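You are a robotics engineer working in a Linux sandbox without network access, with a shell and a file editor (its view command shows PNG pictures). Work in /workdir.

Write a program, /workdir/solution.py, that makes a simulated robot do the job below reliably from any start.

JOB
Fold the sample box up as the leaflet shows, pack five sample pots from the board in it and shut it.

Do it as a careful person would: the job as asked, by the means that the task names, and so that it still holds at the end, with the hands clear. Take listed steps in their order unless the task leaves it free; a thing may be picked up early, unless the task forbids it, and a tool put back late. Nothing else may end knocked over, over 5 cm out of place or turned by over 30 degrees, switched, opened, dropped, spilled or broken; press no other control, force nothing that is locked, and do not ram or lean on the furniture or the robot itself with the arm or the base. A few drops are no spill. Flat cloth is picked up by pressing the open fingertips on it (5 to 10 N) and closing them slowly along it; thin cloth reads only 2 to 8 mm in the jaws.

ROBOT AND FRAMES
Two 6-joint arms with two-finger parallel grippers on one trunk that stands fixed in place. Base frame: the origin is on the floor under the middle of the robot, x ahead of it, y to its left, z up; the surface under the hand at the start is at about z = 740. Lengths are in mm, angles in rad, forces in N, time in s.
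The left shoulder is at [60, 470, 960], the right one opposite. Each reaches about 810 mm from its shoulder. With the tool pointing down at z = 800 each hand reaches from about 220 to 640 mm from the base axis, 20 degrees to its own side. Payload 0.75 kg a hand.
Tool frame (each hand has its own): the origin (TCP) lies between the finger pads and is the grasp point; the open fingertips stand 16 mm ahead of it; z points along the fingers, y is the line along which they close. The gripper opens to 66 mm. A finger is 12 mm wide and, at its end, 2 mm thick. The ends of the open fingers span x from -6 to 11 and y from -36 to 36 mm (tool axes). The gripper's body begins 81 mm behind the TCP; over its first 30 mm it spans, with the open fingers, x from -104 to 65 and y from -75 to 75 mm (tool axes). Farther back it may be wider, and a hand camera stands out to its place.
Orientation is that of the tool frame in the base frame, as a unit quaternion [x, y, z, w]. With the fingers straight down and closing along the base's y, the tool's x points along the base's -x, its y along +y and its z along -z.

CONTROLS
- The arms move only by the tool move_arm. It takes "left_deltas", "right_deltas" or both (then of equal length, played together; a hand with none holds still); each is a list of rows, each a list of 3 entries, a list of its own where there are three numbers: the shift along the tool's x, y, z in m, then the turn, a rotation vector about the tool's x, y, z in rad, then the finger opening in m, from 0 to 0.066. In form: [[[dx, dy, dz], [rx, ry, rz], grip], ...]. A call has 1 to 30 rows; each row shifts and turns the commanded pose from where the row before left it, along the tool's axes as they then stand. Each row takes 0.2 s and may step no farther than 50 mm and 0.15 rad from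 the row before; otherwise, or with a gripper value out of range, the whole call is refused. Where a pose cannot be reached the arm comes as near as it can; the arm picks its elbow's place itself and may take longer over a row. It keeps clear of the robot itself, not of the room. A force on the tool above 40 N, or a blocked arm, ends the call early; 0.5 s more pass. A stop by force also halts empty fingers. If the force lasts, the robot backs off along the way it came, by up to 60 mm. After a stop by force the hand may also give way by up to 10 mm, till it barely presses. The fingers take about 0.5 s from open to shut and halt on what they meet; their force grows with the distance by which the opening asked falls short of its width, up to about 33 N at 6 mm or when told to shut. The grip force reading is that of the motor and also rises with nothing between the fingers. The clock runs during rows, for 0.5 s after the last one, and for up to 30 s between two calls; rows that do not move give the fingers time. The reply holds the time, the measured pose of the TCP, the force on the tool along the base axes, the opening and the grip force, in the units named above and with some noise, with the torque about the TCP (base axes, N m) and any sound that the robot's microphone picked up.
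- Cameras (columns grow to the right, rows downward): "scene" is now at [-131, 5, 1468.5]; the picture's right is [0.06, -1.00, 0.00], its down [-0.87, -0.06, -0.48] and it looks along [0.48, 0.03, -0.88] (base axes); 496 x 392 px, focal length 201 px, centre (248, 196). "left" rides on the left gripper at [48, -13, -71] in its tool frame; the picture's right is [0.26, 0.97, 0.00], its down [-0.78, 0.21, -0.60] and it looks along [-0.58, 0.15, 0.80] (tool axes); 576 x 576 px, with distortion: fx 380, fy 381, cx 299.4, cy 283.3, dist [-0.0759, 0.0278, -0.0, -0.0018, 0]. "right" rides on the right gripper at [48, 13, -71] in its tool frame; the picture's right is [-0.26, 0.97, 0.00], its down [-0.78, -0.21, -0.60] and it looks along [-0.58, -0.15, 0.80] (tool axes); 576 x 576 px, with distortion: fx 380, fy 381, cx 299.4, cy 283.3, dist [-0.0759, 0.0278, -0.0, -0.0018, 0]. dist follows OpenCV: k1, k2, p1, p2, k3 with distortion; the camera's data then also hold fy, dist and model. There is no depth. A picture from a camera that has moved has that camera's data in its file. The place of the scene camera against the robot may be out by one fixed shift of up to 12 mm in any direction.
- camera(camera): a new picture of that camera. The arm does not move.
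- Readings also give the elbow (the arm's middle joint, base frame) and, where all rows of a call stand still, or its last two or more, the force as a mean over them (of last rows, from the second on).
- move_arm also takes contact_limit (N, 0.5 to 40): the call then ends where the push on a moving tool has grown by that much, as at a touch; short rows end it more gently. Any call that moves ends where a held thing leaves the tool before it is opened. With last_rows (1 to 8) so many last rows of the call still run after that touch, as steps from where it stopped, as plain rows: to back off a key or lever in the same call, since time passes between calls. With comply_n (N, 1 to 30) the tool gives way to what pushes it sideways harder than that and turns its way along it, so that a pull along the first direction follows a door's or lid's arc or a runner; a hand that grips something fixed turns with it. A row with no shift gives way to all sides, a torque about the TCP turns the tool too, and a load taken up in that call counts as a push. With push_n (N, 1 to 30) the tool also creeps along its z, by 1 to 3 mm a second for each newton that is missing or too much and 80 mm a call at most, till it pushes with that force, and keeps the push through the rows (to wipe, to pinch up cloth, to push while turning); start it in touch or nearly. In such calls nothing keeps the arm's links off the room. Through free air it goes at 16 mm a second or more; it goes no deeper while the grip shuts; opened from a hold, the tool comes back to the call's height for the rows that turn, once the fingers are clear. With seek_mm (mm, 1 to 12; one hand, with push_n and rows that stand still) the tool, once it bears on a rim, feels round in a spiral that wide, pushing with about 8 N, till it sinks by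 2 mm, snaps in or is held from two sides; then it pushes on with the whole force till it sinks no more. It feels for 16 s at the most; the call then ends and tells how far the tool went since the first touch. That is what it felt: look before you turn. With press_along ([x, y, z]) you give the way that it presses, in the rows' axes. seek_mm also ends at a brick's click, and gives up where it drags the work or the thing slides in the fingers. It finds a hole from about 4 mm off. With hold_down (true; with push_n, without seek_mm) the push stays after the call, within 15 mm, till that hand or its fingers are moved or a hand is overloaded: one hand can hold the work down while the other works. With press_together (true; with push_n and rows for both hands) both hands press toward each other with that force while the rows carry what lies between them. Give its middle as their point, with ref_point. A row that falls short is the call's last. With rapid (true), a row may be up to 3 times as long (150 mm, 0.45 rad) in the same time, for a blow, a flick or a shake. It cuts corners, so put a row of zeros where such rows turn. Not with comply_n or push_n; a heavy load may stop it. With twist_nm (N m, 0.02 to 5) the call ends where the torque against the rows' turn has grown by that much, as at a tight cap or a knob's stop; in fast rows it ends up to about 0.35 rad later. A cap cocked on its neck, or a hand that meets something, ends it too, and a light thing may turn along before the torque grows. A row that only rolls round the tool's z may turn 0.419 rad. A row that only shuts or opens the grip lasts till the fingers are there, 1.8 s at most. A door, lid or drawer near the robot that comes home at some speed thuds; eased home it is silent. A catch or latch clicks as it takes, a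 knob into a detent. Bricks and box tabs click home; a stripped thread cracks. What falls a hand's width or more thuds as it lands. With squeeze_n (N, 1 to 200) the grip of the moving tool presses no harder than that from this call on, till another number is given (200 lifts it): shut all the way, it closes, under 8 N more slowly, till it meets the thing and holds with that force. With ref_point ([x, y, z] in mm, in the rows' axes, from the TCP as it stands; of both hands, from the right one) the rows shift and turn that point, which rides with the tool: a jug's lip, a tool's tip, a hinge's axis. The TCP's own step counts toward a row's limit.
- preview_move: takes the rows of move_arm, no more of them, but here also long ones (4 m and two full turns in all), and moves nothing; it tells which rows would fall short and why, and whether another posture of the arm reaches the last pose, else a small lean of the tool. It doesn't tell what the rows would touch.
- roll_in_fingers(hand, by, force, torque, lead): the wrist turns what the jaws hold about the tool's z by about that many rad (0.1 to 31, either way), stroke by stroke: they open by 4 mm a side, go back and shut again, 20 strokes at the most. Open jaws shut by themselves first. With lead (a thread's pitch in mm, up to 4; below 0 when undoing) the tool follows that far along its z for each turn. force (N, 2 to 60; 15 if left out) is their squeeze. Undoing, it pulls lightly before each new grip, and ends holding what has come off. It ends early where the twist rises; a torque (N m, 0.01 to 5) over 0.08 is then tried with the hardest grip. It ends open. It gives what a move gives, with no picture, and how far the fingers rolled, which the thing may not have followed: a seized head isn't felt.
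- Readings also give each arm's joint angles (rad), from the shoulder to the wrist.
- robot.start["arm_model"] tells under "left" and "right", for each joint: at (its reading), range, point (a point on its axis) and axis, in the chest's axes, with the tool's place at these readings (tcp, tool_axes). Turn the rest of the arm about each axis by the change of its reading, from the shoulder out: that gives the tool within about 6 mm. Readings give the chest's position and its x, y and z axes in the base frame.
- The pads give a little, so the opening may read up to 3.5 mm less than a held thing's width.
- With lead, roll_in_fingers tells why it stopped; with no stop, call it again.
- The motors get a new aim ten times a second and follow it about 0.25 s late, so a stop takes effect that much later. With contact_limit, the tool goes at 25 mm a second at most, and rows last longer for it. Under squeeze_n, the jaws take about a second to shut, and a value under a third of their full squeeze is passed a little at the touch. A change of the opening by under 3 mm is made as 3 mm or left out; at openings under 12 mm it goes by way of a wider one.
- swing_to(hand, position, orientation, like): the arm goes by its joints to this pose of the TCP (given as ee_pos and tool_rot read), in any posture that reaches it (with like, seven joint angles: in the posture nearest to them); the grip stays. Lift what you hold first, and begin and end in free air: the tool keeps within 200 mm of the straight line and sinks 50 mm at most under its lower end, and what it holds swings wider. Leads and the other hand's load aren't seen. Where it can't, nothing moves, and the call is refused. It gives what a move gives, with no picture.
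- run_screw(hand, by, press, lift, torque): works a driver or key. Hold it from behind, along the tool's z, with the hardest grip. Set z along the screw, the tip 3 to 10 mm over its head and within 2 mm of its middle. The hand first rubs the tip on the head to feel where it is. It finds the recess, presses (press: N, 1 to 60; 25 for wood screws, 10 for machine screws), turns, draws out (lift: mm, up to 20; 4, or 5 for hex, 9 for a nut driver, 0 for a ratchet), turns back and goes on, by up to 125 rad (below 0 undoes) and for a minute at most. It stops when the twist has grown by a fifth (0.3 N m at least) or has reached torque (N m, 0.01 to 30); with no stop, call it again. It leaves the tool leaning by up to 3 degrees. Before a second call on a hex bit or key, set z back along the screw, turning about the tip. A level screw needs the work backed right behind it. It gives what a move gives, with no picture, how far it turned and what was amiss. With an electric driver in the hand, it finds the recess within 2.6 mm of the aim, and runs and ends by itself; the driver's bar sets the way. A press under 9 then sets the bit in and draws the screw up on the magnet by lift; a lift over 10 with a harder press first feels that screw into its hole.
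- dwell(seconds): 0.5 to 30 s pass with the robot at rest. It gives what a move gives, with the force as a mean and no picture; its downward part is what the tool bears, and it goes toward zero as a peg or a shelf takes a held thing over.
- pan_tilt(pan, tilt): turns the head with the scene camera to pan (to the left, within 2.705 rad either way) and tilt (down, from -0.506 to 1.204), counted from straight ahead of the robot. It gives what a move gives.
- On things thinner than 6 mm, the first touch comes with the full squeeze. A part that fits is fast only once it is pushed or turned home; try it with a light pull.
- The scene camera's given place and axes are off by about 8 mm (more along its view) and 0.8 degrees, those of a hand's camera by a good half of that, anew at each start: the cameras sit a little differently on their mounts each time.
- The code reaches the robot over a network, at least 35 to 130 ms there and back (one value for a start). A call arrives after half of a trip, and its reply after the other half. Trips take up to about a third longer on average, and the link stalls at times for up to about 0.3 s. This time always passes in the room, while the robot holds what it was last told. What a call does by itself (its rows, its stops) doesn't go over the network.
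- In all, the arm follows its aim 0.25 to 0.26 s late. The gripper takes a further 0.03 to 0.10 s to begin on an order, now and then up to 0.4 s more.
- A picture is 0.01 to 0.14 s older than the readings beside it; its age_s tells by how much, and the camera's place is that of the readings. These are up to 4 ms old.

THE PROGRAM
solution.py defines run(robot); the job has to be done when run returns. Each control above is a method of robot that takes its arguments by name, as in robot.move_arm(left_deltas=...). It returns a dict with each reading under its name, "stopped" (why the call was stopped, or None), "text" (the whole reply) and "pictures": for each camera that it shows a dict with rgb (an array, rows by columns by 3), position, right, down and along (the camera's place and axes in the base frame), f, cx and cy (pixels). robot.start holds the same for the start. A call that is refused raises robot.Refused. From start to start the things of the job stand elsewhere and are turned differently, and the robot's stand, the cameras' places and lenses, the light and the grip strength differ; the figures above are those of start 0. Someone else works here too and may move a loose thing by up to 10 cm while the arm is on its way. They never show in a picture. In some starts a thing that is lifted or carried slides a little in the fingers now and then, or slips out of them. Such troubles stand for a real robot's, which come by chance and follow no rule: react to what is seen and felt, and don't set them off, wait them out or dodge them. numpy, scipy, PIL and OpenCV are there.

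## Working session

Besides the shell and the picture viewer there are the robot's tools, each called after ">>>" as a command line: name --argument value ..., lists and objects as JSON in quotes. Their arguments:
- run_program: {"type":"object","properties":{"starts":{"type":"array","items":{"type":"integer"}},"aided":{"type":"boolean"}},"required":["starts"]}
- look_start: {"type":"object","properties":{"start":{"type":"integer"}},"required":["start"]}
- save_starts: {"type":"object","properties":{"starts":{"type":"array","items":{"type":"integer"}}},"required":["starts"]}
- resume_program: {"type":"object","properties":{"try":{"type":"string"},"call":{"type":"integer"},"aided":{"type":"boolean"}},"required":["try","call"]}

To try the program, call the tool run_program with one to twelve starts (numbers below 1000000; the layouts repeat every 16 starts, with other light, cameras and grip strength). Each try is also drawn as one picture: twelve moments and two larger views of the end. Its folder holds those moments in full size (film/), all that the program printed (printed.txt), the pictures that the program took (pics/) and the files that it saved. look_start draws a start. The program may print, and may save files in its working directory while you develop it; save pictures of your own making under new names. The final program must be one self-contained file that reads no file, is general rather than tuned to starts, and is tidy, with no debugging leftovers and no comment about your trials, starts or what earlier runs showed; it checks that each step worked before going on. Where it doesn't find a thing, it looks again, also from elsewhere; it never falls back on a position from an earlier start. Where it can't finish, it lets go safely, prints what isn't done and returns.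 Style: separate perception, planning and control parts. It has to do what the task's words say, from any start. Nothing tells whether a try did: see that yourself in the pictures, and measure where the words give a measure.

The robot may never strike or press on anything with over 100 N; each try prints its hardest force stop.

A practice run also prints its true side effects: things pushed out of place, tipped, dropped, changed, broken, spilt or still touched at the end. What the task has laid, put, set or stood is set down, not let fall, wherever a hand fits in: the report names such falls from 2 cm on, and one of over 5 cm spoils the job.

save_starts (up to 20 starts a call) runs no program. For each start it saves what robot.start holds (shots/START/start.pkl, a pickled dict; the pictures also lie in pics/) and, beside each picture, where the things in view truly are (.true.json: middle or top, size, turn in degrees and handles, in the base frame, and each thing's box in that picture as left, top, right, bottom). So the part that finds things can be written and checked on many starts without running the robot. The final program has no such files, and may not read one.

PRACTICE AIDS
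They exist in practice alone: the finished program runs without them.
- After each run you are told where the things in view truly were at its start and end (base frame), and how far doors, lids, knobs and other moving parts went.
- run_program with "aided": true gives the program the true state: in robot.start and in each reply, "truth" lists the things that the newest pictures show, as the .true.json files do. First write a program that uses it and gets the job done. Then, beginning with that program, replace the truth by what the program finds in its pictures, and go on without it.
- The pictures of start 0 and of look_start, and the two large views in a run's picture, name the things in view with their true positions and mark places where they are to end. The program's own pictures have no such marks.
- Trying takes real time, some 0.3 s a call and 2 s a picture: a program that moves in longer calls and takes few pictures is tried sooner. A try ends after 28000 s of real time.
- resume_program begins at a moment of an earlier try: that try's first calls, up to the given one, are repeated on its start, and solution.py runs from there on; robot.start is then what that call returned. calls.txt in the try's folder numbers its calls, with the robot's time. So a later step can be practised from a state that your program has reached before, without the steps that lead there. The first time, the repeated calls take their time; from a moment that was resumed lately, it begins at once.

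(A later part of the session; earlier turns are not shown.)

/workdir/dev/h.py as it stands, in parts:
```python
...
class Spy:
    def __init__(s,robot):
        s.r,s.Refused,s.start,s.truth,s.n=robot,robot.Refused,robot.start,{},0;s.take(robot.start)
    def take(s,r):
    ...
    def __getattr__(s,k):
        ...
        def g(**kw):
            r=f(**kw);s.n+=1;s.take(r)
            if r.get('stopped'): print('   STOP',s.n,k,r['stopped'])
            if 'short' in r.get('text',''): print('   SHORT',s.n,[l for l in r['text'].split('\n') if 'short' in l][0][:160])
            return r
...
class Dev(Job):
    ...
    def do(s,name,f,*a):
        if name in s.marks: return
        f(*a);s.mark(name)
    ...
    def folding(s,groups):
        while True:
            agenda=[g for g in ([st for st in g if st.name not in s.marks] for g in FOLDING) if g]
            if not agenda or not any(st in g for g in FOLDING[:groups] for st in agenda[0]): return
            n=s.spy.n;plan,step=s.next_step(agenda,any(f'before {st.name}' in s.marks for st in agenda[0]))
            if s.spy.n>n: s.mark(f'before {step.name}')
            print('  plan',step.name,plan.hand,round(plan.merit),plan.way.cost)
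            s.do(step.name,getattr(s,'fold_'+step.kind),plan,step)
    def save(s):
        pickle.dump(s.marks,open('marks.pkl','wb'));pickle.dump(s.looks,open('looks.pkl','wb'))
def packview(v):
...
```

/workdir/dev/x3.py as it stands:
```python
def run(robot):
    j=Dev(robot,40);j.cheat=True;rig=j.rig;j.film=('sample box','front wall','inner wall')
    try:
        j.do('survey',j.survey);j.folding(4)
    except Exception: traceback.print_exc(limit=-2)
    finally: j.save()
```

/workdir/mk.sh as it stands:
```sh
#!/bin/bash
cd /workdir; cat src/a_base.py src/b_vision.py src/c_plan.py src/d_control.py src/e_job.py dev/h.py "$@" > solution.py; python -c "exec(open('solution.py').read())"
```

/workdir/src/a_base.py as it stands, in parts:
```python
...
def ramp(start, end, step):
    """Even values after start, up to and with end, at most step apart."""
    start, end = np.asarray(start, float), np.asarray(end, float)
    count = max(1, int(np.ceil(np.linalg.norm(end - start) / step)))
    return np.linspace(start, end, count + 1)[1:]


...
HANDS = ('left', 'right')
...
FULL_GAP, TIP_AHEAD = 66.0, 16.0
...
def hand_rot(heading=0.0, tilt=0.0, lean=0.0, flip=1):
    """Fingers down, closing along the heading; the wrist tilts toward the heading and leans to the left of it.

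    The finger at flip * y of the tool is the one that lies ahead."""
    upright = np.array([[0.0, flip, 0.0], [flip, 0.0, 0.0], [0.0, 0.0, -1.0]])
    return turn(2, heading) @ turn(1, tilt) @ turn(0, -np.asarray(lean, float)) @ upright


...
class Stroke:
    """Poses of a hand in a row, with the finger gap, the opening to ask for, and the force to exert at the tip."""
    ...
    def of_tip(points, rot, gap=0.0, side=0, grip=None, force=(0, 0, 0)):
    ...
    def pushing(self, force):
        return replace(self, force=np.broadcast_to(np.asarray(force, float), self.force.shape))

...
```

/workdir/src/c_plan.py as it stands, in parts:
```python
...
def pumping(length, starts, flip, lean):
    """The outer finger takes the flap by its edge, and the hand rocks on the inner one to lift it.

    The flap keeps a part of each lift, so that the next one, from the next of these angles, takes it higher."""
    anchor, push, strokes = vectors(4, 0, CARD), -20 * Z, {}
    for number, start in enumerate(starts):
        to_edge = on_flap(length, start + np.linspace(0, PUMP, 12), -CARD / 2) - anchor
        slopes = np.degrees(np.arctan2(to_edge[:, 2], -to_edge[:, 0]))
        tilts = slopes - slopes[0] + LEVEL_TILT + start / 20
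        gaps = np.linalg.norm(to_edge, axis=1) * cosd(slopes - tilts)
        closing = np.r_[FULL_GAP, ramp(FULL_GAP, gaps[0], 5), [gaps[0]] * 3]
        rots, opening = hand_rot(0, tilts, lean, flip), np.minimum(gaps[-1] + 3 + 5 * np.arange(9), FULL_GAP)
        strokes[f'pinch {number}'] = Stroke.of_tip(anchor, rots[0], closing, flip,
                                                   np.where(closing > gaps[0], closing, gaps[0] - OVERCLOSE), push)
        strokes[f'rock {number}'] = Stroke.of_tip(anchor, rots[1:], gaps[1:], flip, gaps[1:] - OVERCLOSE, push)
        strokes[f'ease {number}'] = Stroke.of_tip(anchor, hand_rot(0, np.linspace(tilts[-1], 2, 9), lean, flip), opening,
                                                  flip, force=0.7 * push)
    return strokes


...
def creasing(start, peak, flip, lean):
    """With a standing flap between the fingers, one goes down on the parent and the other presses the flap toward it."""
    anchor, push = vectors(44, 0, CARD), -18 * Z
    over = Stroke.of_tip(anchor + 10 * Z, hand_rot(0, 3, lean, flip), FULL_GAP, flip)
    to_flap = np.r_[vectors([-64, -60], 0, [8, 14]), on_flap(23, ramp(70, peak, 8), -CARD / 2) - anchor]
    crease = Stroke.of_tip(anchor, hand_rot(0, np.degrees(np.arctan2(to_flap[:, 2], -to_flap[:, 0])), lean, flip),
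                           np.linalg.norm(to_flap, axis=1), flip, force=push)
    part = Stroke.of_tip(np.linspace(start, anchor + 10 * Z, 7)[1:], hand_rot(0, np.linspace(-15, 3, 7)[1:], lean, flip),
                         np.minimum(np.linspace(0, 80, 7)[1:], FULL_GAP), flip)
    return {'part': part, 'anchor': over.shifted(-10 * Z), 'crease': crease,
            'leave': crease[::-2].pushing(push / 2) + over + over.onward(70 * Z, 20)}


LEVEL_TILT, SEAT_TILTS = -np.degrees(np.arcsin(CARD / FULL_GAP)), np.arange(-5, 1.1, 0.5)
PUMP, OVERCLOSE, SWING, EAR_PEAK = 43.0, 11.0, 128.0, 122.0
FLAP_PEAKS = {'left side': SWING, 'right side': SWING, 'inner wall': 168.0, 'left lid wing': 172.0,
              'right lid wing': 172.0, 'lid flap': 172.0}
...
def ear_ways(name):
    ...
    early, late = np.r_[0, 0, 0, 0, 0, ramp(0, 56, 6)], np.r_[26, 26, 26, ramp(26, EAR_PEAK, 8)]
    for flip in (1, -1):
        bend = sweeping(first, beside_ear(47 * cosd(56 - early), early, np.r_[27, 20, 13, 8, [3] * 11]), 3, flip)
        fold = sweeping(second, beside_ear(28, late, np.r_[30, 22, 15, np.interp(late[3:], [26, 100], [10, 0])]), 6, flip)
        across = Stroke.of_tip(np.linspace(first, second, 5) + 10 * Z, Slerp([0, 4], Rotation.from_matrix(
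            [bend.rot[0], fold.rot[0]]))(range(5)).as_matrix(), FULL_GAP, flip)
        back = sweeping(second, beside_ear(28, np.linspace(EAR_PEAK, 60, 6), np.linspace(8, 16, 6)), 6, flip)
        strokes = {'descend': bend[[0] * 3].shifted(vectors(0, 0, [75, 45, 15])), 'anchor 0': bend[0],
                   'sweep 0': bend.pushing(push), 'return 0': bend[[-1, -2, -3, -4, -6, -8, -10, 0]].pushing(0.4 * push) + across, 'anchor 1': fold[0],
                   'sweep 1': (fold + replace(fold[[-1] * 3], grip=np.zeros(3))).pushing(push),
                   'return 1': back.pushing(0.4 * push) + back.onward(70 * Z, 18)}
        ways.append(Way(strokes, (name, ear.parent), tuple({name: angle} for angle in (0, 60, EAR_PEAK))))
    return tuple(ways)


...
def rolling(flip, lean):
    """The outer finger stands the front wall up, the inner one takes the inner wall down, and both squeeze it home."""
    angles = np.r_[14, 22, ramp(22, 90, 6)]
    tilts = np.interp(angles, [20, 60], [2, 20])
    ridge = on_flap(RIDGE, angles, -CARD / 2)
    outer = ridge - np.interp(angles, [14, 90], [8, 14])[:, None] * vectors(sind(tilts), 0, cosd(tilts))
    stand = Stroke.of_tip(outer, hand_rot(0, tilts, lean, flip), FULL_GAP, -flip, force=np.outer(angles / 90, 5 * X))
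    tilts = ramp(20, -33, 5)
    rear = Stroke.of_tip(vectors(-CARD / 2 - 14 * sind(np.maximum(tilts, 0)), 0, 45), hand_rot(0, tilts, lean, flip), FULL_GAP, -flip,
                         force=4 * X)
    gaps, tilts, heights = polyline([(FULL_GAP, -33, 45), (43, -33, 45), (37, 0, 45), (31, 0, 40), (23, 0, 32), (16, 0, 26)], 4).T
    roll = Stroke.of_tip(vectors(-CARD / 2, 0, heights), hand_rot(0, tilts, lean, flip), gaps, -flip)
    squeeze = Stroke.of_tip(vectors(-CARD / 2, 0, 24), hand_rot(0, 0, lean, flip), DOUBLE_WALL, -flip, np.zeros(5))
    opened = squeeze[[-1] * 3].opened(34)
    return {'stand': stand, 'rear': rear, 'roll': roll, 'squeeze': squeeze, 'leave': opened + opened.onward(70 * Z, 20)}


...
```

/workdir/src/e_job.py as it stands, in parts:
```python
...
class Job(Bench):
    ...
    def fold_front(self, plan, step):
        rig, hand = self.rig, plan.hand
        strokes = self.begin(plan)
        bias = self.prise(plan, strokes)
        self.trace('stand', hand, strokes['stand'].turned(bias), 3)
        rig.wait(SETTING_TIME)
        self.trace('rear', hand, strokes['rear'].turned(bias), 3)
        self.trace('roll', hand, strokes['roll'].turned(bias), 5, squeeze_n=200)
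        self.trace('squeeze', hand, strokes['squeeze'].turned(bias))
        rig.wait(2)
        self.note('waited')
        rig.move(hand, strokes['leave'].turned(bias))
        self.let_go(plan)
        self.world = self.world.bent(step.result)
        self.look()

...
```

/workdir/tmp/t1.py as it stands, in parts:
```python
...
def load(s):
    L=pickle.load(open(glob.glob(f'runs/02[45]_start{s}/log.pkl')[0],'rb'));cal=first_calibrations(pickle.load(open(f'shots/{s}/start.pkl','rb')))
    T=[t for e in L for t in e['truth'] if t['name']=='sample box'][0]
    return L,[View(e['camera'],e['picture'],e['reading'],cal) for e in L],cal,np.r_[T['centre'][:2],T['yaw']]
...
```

>>> resume_program --try "040_start7" --call 222 --aided true

```text
start 7: the program ran to its end; ended at 638 s after 56 calls; force stops 0; side effects: none; picture: runs/042_start7/film.png
truly, at the start (base frame, mm): sample box middle [404.0, 277.0, 741.0], turned -96.0 degrees; sample pot middle [378.0, 3.0, 761.0], turned -148.0 degrees; sample box inside top [405.0, 277.0, 743.0], turned -96.0 degrees; sample pot middle [453.0, -127.0, 761.0], turned -97.0 degrees; sample pot middle [453.0, -37.0, 761.0], turned -114.0 degrees; sample pot middle [528.0, -77.0, 761.0], turned -80.0 degrees; sample pot middle [378.0, -87.0, 761.0], turned -131.0 degrees; sample box front wall middle [305.0, 288.0, 741.0], turned to -0.0 degrees (shut 90.0, open 0.0); sample box wall top middle [278.0, 291.0, 741.0], turned to -0.0 degrees (shut 90.0, open 0.0); sample box right side middle [389.0, 151.0, 741.0], turned to 0.0 degrees (shut 90.0, open 0.0); sample box inner wall middle [251.0, 294.0, 741.0], turned to -0.0 degrees (shut 90.0, open 0.0); sample box right front ear middle [290.0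, 163.0, 741.0], turned to -0.0 degrees (shut 90.0, open 0.0); sample box back wall middle [502.0, 266.0, 741.0], turned to -0.0 degrees (shut 90.0, open 0.0); sample box left side middle [418.0, 402.0, 741.0], turned to 0.0 degrees (shut 90.0, open 0.0); sample box left front ear middle [318.0, 413.0, 741.0], turned to -0.0 degrees (shut 90.0, open 0.0); sample box right back ear middle [487.0, 140.0, 741.0], turned to 0.0 degrees (shut 90.0, open 0.0)
truly, at the end (base frame, mm): sample box middle [394.0, 386.0, 742.0], turned 154.0 degrees; sample pot middle [378.0, 3.0, 761.0], turned -148.0 degrees; sample box inside top [393.0, 384.0, 743.0], turned 154.0 degrees; sample pot middle [453.0, -127.0, 761.0], turned -97.0 degrees; sample pot middle [453.0, -37.0, 761.0], turned -114.0 degrees; sample pot middle [528.0, -77.0, 761.0], turned -80.0 degrees; sample pot middle [378.0, -87.0, 761.0], turned -131.0 degrees; sample box right back ear middle [285.0, 351.0, 772.0], turned to 72.5 degrees (shut 90.0, open 0.0); sample box left back ear middle [432.0, 278.0, 771.0], turned to 70.7 degrees (shut 90.0, open 0.0); sample box back wall middle [350.0, 297.0, 742.0], turned to 0.2 degrees (shut 90.0, open 0.0); sample box right side middle [297.0, 433.0, 765.0], turned to 75.0 degrees (shut 90.0, open 0.0); sample box lid middle [309.0, 213.0, 742.0], turned to -0.2 degrees (shut 90.0, open 0.0); sample box inner wall middle [433.0, 466.0, 800.0], turned to 92.3 degrees (shut 90.0, open 0.0); sample box left side middle [490.0, 338.0, 766.0], turned to 76.6 degrees (shut 90.0, open 0.0); sample box right lid wing middle [204.0, 262.0, 742.0], turned to 0.1 degrees (shut 90.0, open 0.0); sample box right front ear middle [356.0, 491.0, 773.0], turned to 76.1 degrees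 (shut 90.0, open 0.0)
truly, parts that move: sample box front wall turns from 90 (shut) to 0 (open) degrees: -0 at the start, -0.2 to 93 on the way, 64.7 at the end; sample box wall top turns from 90 (shut) to 0 (open) degrees: -0 at the start, -6.6 to 6.6 on the way, -1 at the end; sample box right side turns from 90 (shut) to 0 (open) degrees: 0 at the start, 0 to 86.5 on the way, 75 at the end; sample box inner wall turns from 90 (shut) to 0 (open) degrees: -0 at the start, -0 to 115.2 on the way, 92.3 at the end; sample box right front ear turns from 90 (shut) to 0 (open) degrees: -0 at the start, -0 to 107.9 on the way, 76.1 at the end; sample box back wall turns from 90 (shut) to 0 (open) degrees: -0 at the start, -0 to 0.2 on the way, 0.2 at the end; sample box left side turns from 90 (shut) to 0 (open) degrees: 0 at the start, 0 to 86.5 on the way, 76.6 at the end; sample box left front ear turns from 90 (shut) to 0 (open) degrees: -0 at the start, -0 to 107.7 on the way, 86.5 at the end
e front wall 547.4 547.4
  plan front wall left 8 0.0
   fit 225 l 0 0.63 [-3.8  3.1  0.2] 
   seat -2.0 | 395,383,154 RS:69 RFE:67 RBE:73 WT:3 IW:92 LS:69 LFE:69 LBE:71
   rock 64.6 53.4 48.7 | 395,383,154 RFE:71 FW:41 WT:7 IW:94 LFE:71
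   eased | 395,383,154 RFE:68 FW:18 WT:4 IW:92 LFE:69
   rock 50.9 49.0 45.6 | 395,383,154 RFE:79 FW:60 IW:90 LFE:79
   eased | 395,383,154 RFE:68 FW:28 LFE:69
   stand [  -0. -122.   27.] err [ 0.2  0.  -1.4] F [-4. -4. -2.] 65.9 | 395,383,154 FW:40
       SB [0. 0. 4.] FW [  0. -92.  23.] IW [ -0. -98.  61.]
   stand [   0. -102.   43.] err [-0.8 -1.3  0.4] F [-4. -5. -2.] 65.9 | 395,383,154 RFE:80 FW:66 IW:84 LFE:80
       SB [0. 0. 5.] FW [  1. -83.  31.] IW [  1. -72.  70.]
   stand [ -0. -80.  46.] err [-1.3  0.1  0.9] F [-3. -5. -2.] 65.9 | 395,383,154 RS:71 RFE:106 FW:90 IW:72 LS:71 LFE:106
       SB [0. 0. 5.] FW [  0. -73.  33.] IW [  0. -47.  68.]
   rear [ -0. -76.  45.] err [-0.  -0.3 -1.4] F [ 0. -3. -2.] 65.9 | 395,383,155 FW:93 WT:3
       SB [0. 0. 4.] FW [ -1. -72.  30.] IW [  0. -45.  66.]
   rear [ -0. -76.  45.] err [ 0.6  0.2 -0.8] F [ 3. -1.  1.] 65.9 | 395,383,155 
       SB [0. 0. 4.] FW [ -1. -72.  31.] IW [  0. -45.  66.]
   rear [ -0. -76.  45.] err [ 0.7 -0.1 -1.1] F [ 5. -3.  2.] 65.9 | 395,383,155 
       SB [0. 0. 4.] FW [ -1. -72.  30.] IW [  0. -45.  66.]
   roll [ -0. -76.  45.] err [ 1.  -6.3 -0.8] F [ 3. -1.  3.] 52.2 | 395,383,155 RFE:92 FW:85 WT:-3 IW:81 LS:73 LFE:92
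       SB [0. 0. 2.] FW [  0. -76.  26.] IW [ -0. -56.  64.]
   roll [ -0. -76.  45.] err [ 0.  -4.3  6.3] F [ 2. -1. 11.] 48.3 | 395,383,155 WT:-6 IW:88
       SB [0. 0. 2.] FW [  0. -76.  26.] IW [ -0. -56.  63.]
   roll [ -0. -76.  45.] err [-0.9  3.2  5.8] F [ 3.  3. 12.] 47.7 | 395,383,155 RFE:104 FW:92 LS:76 LFE:103
       SB [0. 0. 2.] FW [ -1. -73.  26.] IW [ -0. -49.  59.]
   roll [ -0. -76.  35.] err [-4.4 -4.5  5.1] F [ 6.  1. 18.] 44.5 | 396,383,154 RFE:87 FW:79 WT:-2 IW:102 LS:80 LFE:87
       SB [0. 0. 2.] FW [  1. -79.  26.] IW [  1. -61.  57.]
   roll [ -0. -76.  26.] err [-4.6 -0.1 13. ] F [14.  7. 33.] 44.5 | 396,383,154 
       SB [0. 0. 2.] FW [  1. -79.  26.] IW [  0. -62.  56.]
   squeeze [ -0. -76.  24.] err [-5.6  3.1 12. ] F [15.  8. 32.] 44.2 | 397,383,154 IW:105 LS:81
       SB [0. 0. 2.] FW [  1. -79.  26.] IW [  1. -62.  55.]
   waited | 397,383,154 FW:80 WT:1 IW:114 LS:86
   fit 278 l 54 0.67 [-2.7  3.6  0.5] 
== front wall call 278 t 638 394,386,154 RS:75 RFE:76 FW:65 WT:-1 IW:92 LF:3 LS:77
```

```bash
cd /workdir && python - <<'E'
p='src/c_plan.py';s=open(p).read()
s=s.replace("tilts = ramp(20, -33, 5)","tilts = ramp(20, -40, 6)")
s=s.replace("0, 45), hand_rot(0, tilts, lean, flip), FULL_GAP, -flip,","0, np.linspace(45, 50, len(tilts))), hand_rot(0, tilts, lean, flip), FULL_GAP, -flip,")
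s=s.replace("[(FULL_GAP, -33, 45), (43, -33, 45), (37, 0, 45), (31, 0, 40), (23, 0, 32), (16, 0, 26)]","[(FULL_GAP, -40, 50), (42, -40, 50), (34, 0, 47), (29, 0, 38), (22, 0, 31), (15, 0, 26)]")
s=s.replace("hand_rot(0, tilts, lean, flip), gaps, -flip)\n    squeeze","hand_rot(0, tilts, lean, flip), gaps, -flip,\n                         force=np.outer(np.interp(tilts, [-30, -10], [1, 0]), 4 * X + 6 * Z) - 6 * Z)\n    squeeze")
open(p,'w').write(s)
E
sed -i "s/strokes\['stand'\].turned(bias), 3)/strokes['stand'].turned(bias), 1)/;s/strokes\['rear'\].turned(bias), 3)/strokes['rear'].turned(bias), 1)/;s/strokes\['roll'\].turned(bias), 5,/strokes['roll'].turned(bias), 8,/" src/e_job.py;./mk.sh dev/x3.py
```

```text
(no output)
```

>>> resume_program --try "040_start7" --call 222 --aided true

```text
start 7: the program ran to its end; ended at 613 s after 39 calls; force stops 1, the hardest at 50 N; side effects: sample box inner is still touched; picture: runs/043_start7/film.png
truly, at the start (base frame, mm): sample box middle [404.0, 277.0, 741.0], turned -96.0 degrees; sample pot middle [378.0, 3.0, 761.0], turned -148.0 degrees; sample box inside top [405.0, 277.0, 743.0], turned -96.0 degrees; sample pot middle [453.0, -127.0, 761.0], turned -97.0 degrees; sample pot middle [453.0, -37.0, 761.0], turned -114.0 degrees; sample pot middle [528.0, -77.0, 761.0], turned -80.0 degrees; sample pot middle [378.0, -87.0, 761.0], turned -131.0 degrees; sample box front wall middle [305.0, 288.0, 741.0], turned to -0.0 degrees (shut 90.0, open 0.0); sample box wall top middle [278.0, 291.0, 741.0], turned to -0.0 degrees (shut 90.0, open 0.0); sample box right side middle [389.0, 151.0, 741.0], turned to 0.0 degrees (shut 90.0, open 0.0); sample box inner wall middle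 [251.0, 294.0, 741.0], turned to -0.0 degrees (shut 90.0, open 0.0); sample box right front ear middle [290.0, 163.0, 741.0], turned to -0.0 degrees (shut 90.0, open 0.0); sample box back wall middle [502.0, 266.0, 741.0], turned to -0.0 degrees (shut 90.0, open 0.0); sample box left side middle [418.0, 402.0, 741.0], turned to 0.0 degrees (shut 90.0, open 0.0); sample box left front ear middle [318.0, 413.0, 741.0], turned to -0.0 degrees (shut 90.0, open 0.0); sample box right back ear middle [487.0, 140.0, 741.0], turned to 0.0 degrees (shut 90.0, open 0.0)
truly, at the end (base frame, mm): sample box middle [395.0, 384.0, 741.0], turned 155.0 degrees; sample box inside top [394.0, 383.0, 743.0], turned 155.0 degrees; sample pot middle [528.0, -77.0, 761.0], turned -80.0 degrees; sample pot middle [378.0, -87.0, 761.0], turned -131.0 degrees; sample box inner wall middle [414.0, 425.0, 798.0], turned to 78.5 degrees (shut 90.0, open 0.0); sample box wall top middle [424.0, 448.0, 794.0], turned to 5.7 degrees (shut 90.0, open 0.0); sample box front wall middle [425.0, 450.0, 766.0], turned to 94.2 degrees (shut 90.0, open 0.0); sample box left lid wing middle [416.0, 158.0, 742.0], turned to 0.2 degrees (shut 90.0, open 0.0); sample box lid flap middle [275.0, 130.0, 742.0], turned to 0.1 degrees (shut 90.0, open 0.0); sample box lid middle [313.0, 210.0, 741.0], turned to -0.0 degrees (shut 90.0, open 0.0); sample box right front ear middle [347.0, 473.0, 772.0], turned to 110.6 degrees (shut 90.0, open 0.0); sample box left side middle [491.0, 339.0, 766.0], turned to 76.9 degrees (shut 90.0, open 0.0); sample box right side middle [298.0, 430.0, 766.0], turned to 76.8 degrees (shut 90.0, open 0.0); sample box left back ear middle [435.0, 277.0, 771.0], turned to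 70.8 degrees (shut 90.0, open 0.0); sample box right back ear middle [287.0, 348.0, 771.0], turned to 72.6 degrees (shut 90.0, open 0.0); sample box back wall middle [353.0, 295.0, 741.0], turned to 0.0 degrees (shut 90.0, open 0.0)
truly, parts that move: sample box front wall turns from 90 (shut) to 0 (open) degrees: -0 at the start, -0.3 to 95 on the way, 94.2 at the end; sample box wall top turns from 90 (shut) to 0 (open) degrees: -0 at the start, -0 to 6.5 on the way, 5.7 at the end; sample box right side turns from 90 (shut) to 0 (open) degrees: 0 at the start, 0 to 76.8 on the way, 76.8 at the end; sample box inner wall turns from 90 (shut) to 0 (open) degrees: -0 at the start, -0 to 93.7 on the way, 78.5 at the end; sample box right front ear turns from 90 (shut) to 0 (open) degrees: -0 at the start, -0 to 110.6 on the way, 110.6 at the end; sample box back wall turns from 90 (shut) to 0 (open) degrees: -0 at the start, -0 to -0 on the way, 0 at the end; sample box left side turns from 90 (shut) to 0 (open) degrees: 0 at the start, 0 to 76.9 on the way, 76.9 at the end; sample box left front ear turns from 90 (shut) to 0 (open) degrees: -0 at the start, -0 to 109.3 on the way, 109.3 at the end
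resume before front wall 547.4 547.4
  plan front wall left 8 0.0
   fit 225 l 0 0.59 [-4.   3.5 -0.2] 
   seat -2.0 | 396,383,154 RS:69 RFE:67 RBE:73 WT:2 IW:92 LS:69 LFE:69 LBE:71
   rock 65.0 53.4 48.7 | 395,383,154 RFE:70 FW:41 WT:6 IW:94 LFE:70
   eased | 395,383,154 RFE:68 FW:18 WT:4 IW:92 LFE:69
   rock 51.2 47.0 45.6 | 395,383,155 RFE:80 FW:65 IW:85 LFE:80
   eased | 395,383,155 RFE:68 FW:33 LFE:69
   stand [  0. -80.  46.] err [-2.1  1.   1.6] F [-7. -4. -0.] 65.9 | 395,384,155 RFE:109 FW:91 IW:71 LS:71 LFE:108
       SB [0. 0. 5.] FW [ -1. -72.  33.] IW [ -1. -46.  69.]
   rear [  0. -76.  50.] err [ 1.   0.9 -1.7] F [ 4. -3.  1.] 65.9 | 393,384,155 RFE:107 WT:2 LFE:106
       SB [0. 0. 6.] FW [ -1. -72.  35.] IW [ -0. -44.  70.]
   roll [  0. -76.  50.] err [ 0.3  2.5 -1. ] F [ 4. -1.  2.] 54.1 | 393,384,155 RFE:110 FW:95 LS:72 LFE:108
       SB [0. 0. 6.] FW [ -1. -70.  35.] IW [ -0. -42.  70.]
   roll [  0. -76.  50.] err [-0.1  0.2 -0.9] F [-4. -5. -0.] 42.2 | 393,384,155 RFE:103 FW:92 LFE:102
       SB [0. 0. 5.] FW [ -1. -72.  34.] IW [ -1. -46.  70.]
   roll [  0. -76.  49.] err [-0.6 -0.3  3.2] F [-2. -2.  6.] 38.4 | 393,384,155 RFE:108 FW:95 LFE:106
       SB [0. 0. 2.] FW [ -1. -72.  26.] IW [ -1. -46.  62.]
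   roll [  0. -76.  48.] err [-1.6  0.1  8.8] F [ 4. -0. 17.] 36.2 | 393,384,155 WT:4 IW:73 LS:75
       SB [0. 0. 1.] FW [ -1. -72.  26.] IW [  0. -45.  60.]
   roll [  0. -76.  47.] err [-2.   1.7 13.5] F [ 9.  4. 30.] 34.2 | 393,384,155 RFE:111 IW:77 LFE:109
       SB [0. 0. 1.] FW [ -1. -72.  26.] IW [  0. -45.  58.]
   STOP 261 move_arm stopped in row 3 (left hand): the force on the tool passed its limit at 50 N (the readings are from after the stop); the commanded pose is now the measured one
Traceback (most recent call last):
  File "solution.py", line 1887, in trace
    part=stroke[rows];s.rig.move(hand,part,**kw);F=s.world.box.frame
                      ~~~~~~~~~~^^^^^^^^^^^^^^^^
  File "solution.py", line 1572, in move
    raise Trouble(f'the {hand} hand was stopped: {self.reading["stopped"]}')
<run_path>.Trouble: the left hand was stopped: stopped in row 3 (left hand): the force on the tool passed its limit at 50 N (the readings are from after the stop); the commanded pose is now the measured one
```

```bash
cd /workdir && python - <<'E'
import pickle
m=pickle.load(open('runs/040_start7/marks.pkl','rb'));print({k:v[:2] for k,v in m.items()})
p='src/c_plan.py';s=open(p).read()
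s=s.replace("FLAP_PEAKS = {'left side': SWING, 'right side': SWING,","FLAP_PEAKS = {'left side': 148.0, 'right side': 148.0,")
open(p,'w').write(s)
E
cat > dev/x3.py <<'E'
def run(robot):
    j=Dev(robot,40);j.cheat=True;rig=j.rig
    try:
        j.do('survey',j.survey);j.folding(4)
    except Exception: traceback.print_exc(limit=-2)
    finally: j.save()
E
./mk.sh dev/x3.py
```

```text
{'survey': (98.8, 35), 'left side': (181.8, 63), 'right side': (236.0, 92), 'right front ear': (264.8, 107), 'right back ear': (294.3, 118), 'left front ear': (340.1, 136), 'left back ear': (381.8, 153), 'before inner wall': (409.6, 164), 'inner wall': (500.0, 202), 'before front wall': (547.4, 222)}
```

>>> resume_program --try "040_start7" --call 35 --aided true

```text
start 7: the program ran to its end; ended at 120 s after 15 calls; force stops 1, the hardest at 40 N; side effects: sample box is still touched; picture: runs/044_start7/film.png
truly, at the start (base frame, mm): sample box middle [404.0, 277.0, 741.0], turned -96.0 degrees; sample pot middle [378.0, 3.0, 761.0], turned -148.0 degrees; sample box inside top [405.0, 277.0, 743.0], turned -96.0 degrees; sample pot middle [453.0, -127.0, 761.0], turned -97.0 degrees; sample pot middle [453.0, -37.0, 761.0], turned -114.0 degrees; sample pot middle [528.0, -77.0, 761.0], turned -80.0 degrees; sample pot middle [378.0, -87.0, 761.0], turned -131.0 degrees; sample box front wall middle [305.0, 288.0, 741.0], turned to -0.0 degrees (shut 90.0, open 0.0); sample box wall top middle [278.0, 291.0, 741.0], turned to -0.0 degrees (shut 90.0, open 0.0); sample box right side middle [389.0, 151.0, 741.0], turned to 0.0 degrees (shut 90.0, open 0.0); sample box inner wall middle [251.0, 294.0, 741.0], turned to -0.0 degrees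 (shut 90.0, open 0.0); sample box right front ear middle [290.0, 163.0, 741.0], turned to -0.0 degrees (shut 90.0, open 0.0); sample box back wall middle [502.0, 266.0, 741.0], turned to -0.0 degrees (shut 90.0, open 0.0); sample box left side middle [418.0, 402.0, 741.0], turned to 0.0 degrees (shut 90.0, open 0.0); sample box left front ear middle [318.0, 413.0, 741.0], turned to -0.0 degrees (shut 90.0, open 0.0); sample box right back ear middle [487.0, 140.0, 741.0], turned to 0.0 degrees (shut 90.0, open 0.0)
truly, at the end (base frame, mm): sample box middle [404.0, 279.0, 741.0], turned -97.0 degrees; sample pot middle [378.0, 3.0, 761.0], turned -148.0 degrees; sample box inside top [406.0, 279.0, 743.0], turned -97.0 degrees; sample pot middle [453.0, -127.0, 761.0], turned -97.0 degrees; sample pot middle [453.0, -37.0, 761.0], turned -114.0 degrees; sample pot middle [528.0, -77.0, 761.0], turned -80.0 degrees; sample pot middle [378.0, -87.0, 761.0], turned -131.0 degrees; sample box left side middle [419.0, 403.0, 749.0], turned to 18.4 degrees (shut 90.0, open 0.0); sample box left front ear middle [320.0, 415.0, 749.0], turned to 0.0 degrees (shut 90.0, open 0.0); sample box left back ear middle [517.0, 391.0, 749.0], turned to 0.0 degrees (shut 90.0, open 0.0); sample box front wall middle [306.0, 291.0, 742.0], turned to 0.0 degrees (shut 90.0, open 0.0); sample box back wall middle [503.0, 268.0, 742.0], turned to 0.0 degrees (shut 90.0, open 0.0); sample box wall top middle [279.0, 294.0, 742.0], turned to -0.0 degrees (shut 90.0, open 0.0); sample box inner wall middle [251.0, 297.0, 742.0], turned to -0.0 degrees (shut 90.0, open 0.0); sample box left lid wing middle [612.0, 371.0, 742.0], turned to 0.0 degrees (shut 90.0, open 0.0); sample box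 lid middle [595.0, 257.0, 742.0], turned to -0.0 degrees (shut 90.0, open 0.0)
truly, parts that move: sample box front wall turns from 90 (shut) to 0 (open) degrees: -0 at the start, -0 to -0 on the way, 0 at the end; sample box wall top turns from 90 (shut) to 0 (open) degrees: -0 at the start, -0 to -0 on the way, -0 at the end; sample box right side turns from 90 (shut) to 0 (open) degrees: 0 at the start, 0 to 0 on the way, 0 at the end; sample box inner wall turns from 90 (shut) to 0 (open) degrees: -0 at the start, -0 to -0 on the way, -0 at the end; sample box right front ear turns from 90 (shut) to 0 (open) degrees: -0 at the start, -0 to -0 on the way, -0 at the end; sample box back wall turns from 90 (shut) to 0 (open) degrees: -0 at the start, -0 to -0 on the way, 0 at the end; sample box left side turns from 90 (shut) to 0 (open) degrees: 0 at the start, 0 to 44.5 on the way, 18.4 at the end; sample box left front ear turns from 90 (shut) to 0 (open) degrees: -0 at the start, -0 to -0 on the way, 0 at the end
resume survey 98.8 98.8
  plan left side left 20 0.0
   fit 38 l 0 0.90 [-4.7  2.7  0.2] 
   seat -2.0 | 404,277,-96 
   rock 55.0 46.1 40.5 | 404,280,-97 LS:41
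   STOP 50 move_arm stopped in row 3 (left hand): the force on the tool passed its limit at 40 N (the readings are from after the stop); the commanded pose is now the measured one
Traceback (most recent call last):
  File "solution.py", line 1724, in prise
    rig.move(hand, strokes[f'ease {lifts}'].turned(bias))
    ~~~~~~~~^^^^^^^^^^^^^^^^^^^^^^^^^^^^^^^^^^^^^^^^^^^^^
  File "solution.py", line 1572, in move
    raise Trouble(f'the {hand} hand was stopped: {self.reading["stopped"]}')
<run_path>.Trouble: the left hand was stopped: stopped in row 3 (left hand): the force on the tool passed its limit at 40 N (the readings are from after the stop); the commanded pose is now the measured one
```

```bash
cd /workdir; head -60 runs/044_start7/printed.txt | cut -c1-150
```

```text
resume survey 98.8 98.8
  plan left side left 20 0.0
   fit 38 l 0 0.90 [-4.7  2.7  0.2] 
   seat -2.0 | 404,277,-96 
   rock 55.0 46.1 40.5 | 404,280,-97 LS:41
   STOP 50 move_arm stopped in row 3 (left hand): the force on the tool passed its limit at 40 N (the readings are from after the stop); the commanded
Traceback (most recent call last):
  File "solution.py", line 1724, in prise
    rig.move(hand, strokes[f'ease {lifts}'].turned(bias))
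    ~~~~~~~~^^^^^^^^^^^^^^^^^^^^^^^^^^^^^^^^^^^^^^^^^^^^^
  File "solution.py", line 1572, in move
    raise Trouble(f'the {hand} hand was stopped: {self.reading["stopped"]}')
<run_path>.Trouble: the left hand was stopped: stopped in row 3 (left hand): the force on the tool passed its limit at 40 N (the readings are from aft
```

```bash
cd /workdir && python - <<'E'
p='src/c_plan.py';s=open(p).read()
s=s.replace("""        strokes[f'ease {number}'] = Stroke.of_tip(anchor, hand_rot(0, np.linspace(tilts[-1], 2, 9), lean, flip), opening,
                                                  flip, force=0.7 * push)""","""        ease = Stroke.of_tip(anchor, hand_rot(0, np.linspace(tilts[-1], 2, 9), lean, flip), opening, flip)
        strokes[f'ease {number}'] = (strokes[f'rock {number}'][[-1, -1]] + ease).pushing(LIGHT_PUSH)""")
s=s.replace("'leave': crease[::-2].pushing(push / 2) + over","'leave': (crease[-1] + crease[::-2]).pushing(LIGHT_PUSH) + over")
s=s.replace("bend[[-1, -2, -3, -4, -6, -8, -10, 0]].pushing(0.4 * push)","bend[[-1, -1, -2, -3, -4, -6, -8, -10, 0]].pushing(LIGHT_PUSH)")
s=s.replace("back.pushing(0.4 * push)","back.pushing(LIGHT_PUSH)")
s=s.replace("PUMP, OVERCLOSE, SWING, EAR_PEAK = 43.0, 11.0, 128.0, 122.0","PUMP, OVERCLOSE, SWING, EAR_PEAK, LIGHT_PUSH = 43.0, 11.0, 128.0, 122.0, -7 * Z")
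open(p,'w').write(s)
E
./mk.sh dev/x3.py
```

```text
(no output)
```

>>> resume_program --try "040_start7" --call 35 --aided true

```text
start 7: the program ran to its end; ended at 573 s after 203 calls; force stops 1, the hardest at 42 N; side effects: sample box lid is still touched; picture: runs/045_start7/film.png
truly, at the start (base frame, mm): sample box middle [404.0, 277.0, 741.0], turned -96.0 degrees; sample pot middle [378.0, 3.0, 761.0], turned -148.0 degrees; sample box inside top [405.0, 277.0, 743.0], turned -96.0 degrees; sample pot middle [453.0, -127.0, 761.0], turned -97.0 degrees; sample pot middle [453.0, -37.0, 761.0], turned -114.0 degrees; sample pot middle [528.0, -77.0, 761.0], turned -80.0 degrees; sample pot middle [378.0, -87.0, 761.0], turned -131.0 degrees; sample box front wall middle [305.0, 288.0, 741.0], turned to -0.0 degrees (shut 90.0, open 0.0); sample box wall top middle [278.0, 291.0, 741.0], turned to -0.0 degrees (shut 90.0, open 0.0); sample box right side middle [389.0, 151.0, 741.0], turned to 0.0 degrees (shut 90.0, open 0.0); sample box inner wall middle [251.0, 294.0, 741.0], turned to -0.0 degrees (shut 90.0, open 0.0); sample box right front ear middle [290.0, 163.0, 741.0], turned to -0.0 degrees (shut 90.0, open 0.0); sample box back wall middle [502.0, 266.0, 741.0], turned to -0.0 degrees (shut 90.0, open 0.0); sample box left side middle [418.0, 402.0, 741.0], turned to 0.0 degrees (shut 90.0, open 0.0); sample box left front ear middle [318.0, 413.0, 741.0], turned to -0.0 degrees (shut 90.0, open 0.0); sample box right back ear middle [487.0, 140.0, 741.0], turned to 0.0 degrees (shut 90.0, open 0.0)
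truly, at the end (base frame, mm): sample box middle [325.0, 386.0, 742.0], turned 173.0 degrees; sample box inside top [325.0, 384.0, 743.0], turned 173.0 degrees; sample pot middle [453.0, -127.0, 761.0], turned -97.0 degrees; sample pot middle [453.0, -37.0, 761.0], turned -114.0 degrees; sample pot middle [528.0, -77.0, 761.0], turned -80.0 degrees; sample box front wall middle [337.0, 484.0, 742.0], turned to 0.0 degrees (shut 90.0, open 0.0); sample box inner wall middle [340.0, 512.0, 766.0], turned to 91.9 degrees (shut 90.0, open 0.0); sample box wall top middle [340.0, 511.0, 742.0], turned to 4.3 degrees (shut 90.0, open 0.0); sample box lid flap middle [292.0, 106.0, 742.0], turned to 0.1 degrees (shut 90.0, open 0.0); sample box lid middle [303.0, 195.0, 741.0], turned to 0.0 degrees (shut 90.0, open 0.0); sample box right front ear middle [257.0, 475.0, 770.0], turned to 70.8 degrees (shut 90.0, open 0.0); sample box left front ear middle [417.0, 457.0, 773.0], turned to 68.8 degrees (shut 90.0, open 0.0); sample box left lid wing middle [417.0, 178.0, 742.0], turned to 0.2 degrees (shut 90.0, open 0.0); sample box right side middle [221.0, 398.0, 766.0], turned to 80.1 degrees (shut 90.0, open 0.0); sample box back wall middle [314.0, 287.0, 742.0], turned to -0.0 degrees (shut 90.0, open 0.0); sample box left side middle [433.0, 373.0, 765.0], turned to 73.9 degrees (shut 90.0, open 0.0)
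truly, parts that move: sample box front wall turns from 90 (shut) to 0 (open) degrees: -0 at the start, -0.9 to 0.8 on the way, 0 at the end; sample box wall top turns from 90 (shut) to 0 (open) degrees: -0 at the start, -0 to 15.8 on the way, 4.3 at the end; sample box right side turns from 90 (shut) to 0 (open) degrees: 0 at the start, 0 to 137.3 on the way, 80.1 at the end; sample box inner wall turns from 90 (shut) to 0 (open) degrees: -0 at the start, -0.1 to 155 on the way, 91.9 at the end; sample box right front ear turns from 90 (shut) to 0 (open) degrees: -0 at the start, -5.7 to 121.3 on the way, 70.8 at the end; sample box back wall turns from 90 (shut) to 0 (open) degrees: -0 at the start, -0.3 to 0.3 on the way, -0 at the end; sample box left side turns from 90 (shut) to 0 (open) degrees: 0 at the start, 0 to 134.9 on the way, 73.9 at the end; sample box left front ear turns from 90 (shut) to 0 (open) degrees: -0 at the start, -1.2 to 117.9 on the way, 68.8 at the end
:85 LBE:77
   sweep [-79.  55.   3.] err [0.6 3.6 0.4] F [2. 8. 9.] 1.9 | 420,276,-97 LS:76 LBE:121
   back | 417,277,-96 LBE:70
   fit 159 l 54 0.84 [-2.5  3.2  0.2] 
== left back ear call 159 t 388 417,277,-96 
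  plan right back ear left 18 0.0
   fit 162 l 0 0.80 [-1.2  3.7 -0.8] 
   sweep [62. 96.  3.] err [1.4 1.4 0.1] F [ 3.  7. 11.] 34.2 | 417,274,-96 RS:89 RBE:20
   sweep [62. 96.  3.] err [1.2 1.6 0. ] F [ 4.  7. 11.] 5.1 | 417,272,-96 RBE:58
   back | 417,280,-97 RS:82 RBE:30
   sweep [79. 55.  3.] err [-0.1  4.3  0.2] F [4. 7. 9.] 26.9 | 421,277,-97 RS:85 RBE:83
   sweep [79. 55.  3.] err [-2.   3.5  0.3] F [ 2.  7. 10.] 2.2 | 420,278,-96 RBE:122
   back | 413,276,-97 RS:80 RBE:71
   fit 176 l 54 0.88 [-1.9  3.5  0.3] 
== right back ear call 176 t 430 413,276,-97 
   station [ 321.1  384.5 -186.7] | 413,276,-97 
   fit 179 l 0 0.75 [-0.7  3.5  0.2] 
   held 1.9 | 413,276,-97 
   fit 186 l 54 0.82 [-0.6  1.1  0.9] 
== before inner wall call 186 t 459 326,383,173 
  plan inner wall left 14 4.0
   fit 189 l 0 0.84 [-4.3  4.9  0.5] RFE:+4
   seat -1.5 | 326,383,173 
   rock 52.5 50.9 36.7 | 326,384,173 WT:16 IW:28
   eased | 326,385,173 WT:3 IW:10
   rock 50.6 47.4 35.6 | 326,385,173 WT:11 IW:46
   eased | 326,385,173 WT:2 IW:21
   rock 46.7 40.3 33.9 | 326,385,173 WT:5 IW:59
   eased | 326,381,173 WT:1 IW:29
   shut 1.9 | 327,380,173 WT:9 IW:48
   swung | 327,385,174 IW:118
   parted | 325,383,173 WT:1 IW:69
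   crease [ -0. -86.   3.] err [-1.2 -0.3  0.7] F [ 2. -1. 24.] 39.0 | 325,385,173 WT:9 IW:107
   crease [ -0. -86.   3.] err [-0.9 -2.5  1.5] F [ 1. -2. 14.] 24.0 | 325,385,173 RFE:81 WT:7 IW:155 LFE:79
   peak | 325,385,173 
   fit 224 l 54 0.84 [-4.9  3.5  0.9] 
== inner wall call 224 t 548 325,383,173 RFE:71 WT:4 IW:92 LS:74 LFE:69
  plan front wall left 8 0.0
   fit 227 l 0 0.54 [-4.6  6.7  0.2] IW:+7 LFE:+4
   STOP 238 move_arm stopped in row 1 (left hand): the force on the tool passed its limit at 42 N (the readings are from after the stop); the commanded pose is now the measured one
Traceback (most recent call last):
  File "solution.py", line 1710, in prise
    rig.move(hand, seat[row])
    ~~~~~~~~^^^^^^^^^^^^^^^^^
  File "solution.py", line 1572, in move
    raise Trouble(f'the {hand} hand was stopped: {self.reading["stopped"]}')
<run_path>.Trouble: the left hand was stopped: stopped in row 1 (left hand): the force on the tool passed its limit at 42 N (the readings are from after the stop); the commanded pose is now the measured one
```

```bash
cd /workdir; head -60 runs/045_start7/printed.txt | cut -c1-150
```

```text
resume survey 98.8 98.8
  plan left side left 20 0.0
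   fit 38 l 0 0.90 [-4.9  2.8  0.2] 
   seat -2.0 | 404,277,-96 
   rock 54.1 46.1 40.5 | 404,280,-97 LS:41
   eased | 406,275,-96 LS:18
   rock 46.7 42.9 37.8 | 406,275,-96 LS:60
   eased | 407,275,-96 LS:30
   shut 1.9 | 405,274,-95 LS:58
   swung | 406,277,-96 LS:128
   parted | 406,276,-96 LS:74
   crease [-57.   0.   3.] err [-1.8  1.6  0.8] F [-2. -4. 26.] 45.1 | 406,277,-96 LS:105
   crease [-57.   0.   3.] err [-4.7  1.2  1.5] F [-2.  3. 14.] 28.2 | 406,277,-96 LS:135
   peak | 406,277,-96 
   fit 68 l 54 0.93 [-4.1  2.5  0.3] 
== left side call 68 t 172 405,271,-96 LS:80
  plan right side left 14 0.0
   fit 71 l 0 0.92 [-0.5  1.6 -0.1] 
   seat -1.0 | 405,271,-96 
   rock 55.4 40.6 40.5 | 405,271,-96 RS:7
   eased | 406,271,-96 
   rock 55.0 46.1 40.5 | 406,274,-96 RS:40
   eased | 406,276,-96 RS:17
   rock 44.8 43.5 37.8 | 406,276,-97 RS:58
   eased | 406,277,-97 RS:29
   shut 2.2 | 406,275,-96 RS:58
   swung | 408,271,-97 RS:128
   parted | 406,270,-96 RS:75
   crease [58.  0.  3.] err [ 3.5 -1.2 -0. ] F [ 0. -1. 19.] 44.8 | 406,270,-96 RS:108
   crease [58.  0.  3.] err [ 6.7 -0.9  0.8] F [ 1. -3. 18.] 28.8 | 406,270,-96 RS:136 RFE:-3 RBE:-3
   peak | 406,270,-96 RFE:-6 RBE:-6
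   fit 107 l 54 0.86 [-3.4  2.3  0.5] 
== right side call 107 t 257 408,277,-96 RS:81 RFE:-0 RBE:-1
  plan right front ear left 20 0.0
   fit 110 l 0 0.77 [-1.2  0.3  0.2] 
   sweep [ 62. -96.   3.] err [ 4.5 -0.1 -0. ] F [ 5.  4. 10.] 33.9 | 407,275,-96 RS:90 RFE:15
   sweep [ 62. -96.   3.] err [ 6.7 -6.  -0. ] F [ 0. -9. 25.] 11.5 | 407,275,-96 RFE:44
   back | 413,283,-97 RS:81 RFE:25
   sweep [ 79. -55.   3.] err [ 2.1 -2.   0.2] F [-3. -6. 21.] 26.6 | 412,282,-97 RS:75 RFE:75
   sweep [ 79. -55.   3.] err [ 0.5 -3.5  0.3] F [-6. -8. 26.] 1.9 | 411,282,-97 RS:66 RFE:121
   back | 418,280,-97 RFE:71
   fit 124 l 54 0.86 [-3.1  2.3  0.9] 
== right front ear call 124 t 298 418,280,-97 
  plan left front ear left 20 0.0
   fit 128 l 0 0.74 [-1.5  1.8  0.8] 
   sweep [-62. -96.   3.] err [-1.7  1.6 -0.1] F [-5. -8. 30.] 33.6 | 418,283,-97 LS:88 LFE:19
   sweep [-62. -96.   3.] err [-2.4  0.1  0.3] F [-4. -7. 27.] 4.2 | 417,285,-97 LFE:57
   back | 420,277,-97 LS:80 LFE:30
   sweep [-79. -55.   3.] err [ 0.4 -1.9  0.2] F [-2. -9. 29.] 26.2 | 419,278,-97 LS:83 LFE:79
   sweep [-79. -55.   3.] err [ 1.5 -2.7  0.1] F [-2. -9. 31.] 2.2 | 420,279,-96 LFE:118
   back | 427,280,-96 LS:80 LFE:69
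   fit 142 l 54 0.84 [-2.7  2.6  0.7] 
== left front ear call 142 t 346 427,280,-96 
  plan left back ear left 20 0.0
   fit 145 l 0 0.74 [-2.7  2.   1.3] 
   sweep [-62.  96.   3.] err [-5.5  2.1 -0.1] F [ -4. -11.  24.] 33.9 | 428,282,-96 LS:87 LBE:12
   sweep [-62.  96.   3.] err [-6.2  3.5  0.5] F [-1.  4. 12.] 3.8 | 427,283,-96 LBE:52
   back | 425,272,-95 LS:80 LBE:26
   sweep [-79.  55.   3.] err [-1.   4.8  0.5] F [1. 9. 9.] 26.6 | 426,273,-95 LS:85 LBE:77
   sweep [-79.  55.   3.] err [0.6 3.6 0.4] F [2. 8. 9.] 1.9 | 420,276,-97 LS:76 LBE:121
```

```bash
cd /workdir && python - <<'E'
p='dev/h.py';s=open(p).read()
s=s.replace("            if r.get('stopped'): print(","""            s.log.append(f"{s.n} {k} "+' '.join(f"{h[0]} {np.round(r[h+'_ee_pos'],1)} F{np.round(r[h+'_ft_force'])} g{r[h+'_finger_gap']}" for h in HANDS if h+'_deltas' in kw)+f" {len(kw.get('left_deltas',kw.get('right_deltas',[])))}")
            if r.get('stopped'): print('\\n'.join('      '+l for l in s.log[-4:]))
            if r.get('stopped'): print(""")
s=s.replace("robot.start,{},0;s.take","robot.start,{},0;s.log=[];s.take")
s=s.replace("pickle.dump(s.marks,open","open('log.txt','w').write('\\n'.join(s.spy.log));pickle.dump(s.marks,open")
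open(p,'w').write(s)
E
sed -i 's/Dev(robot,40)/Dev(robot,45)/' dev/x3.py; ./mk.sh dev/x3.py
```

```text
(no output)
```

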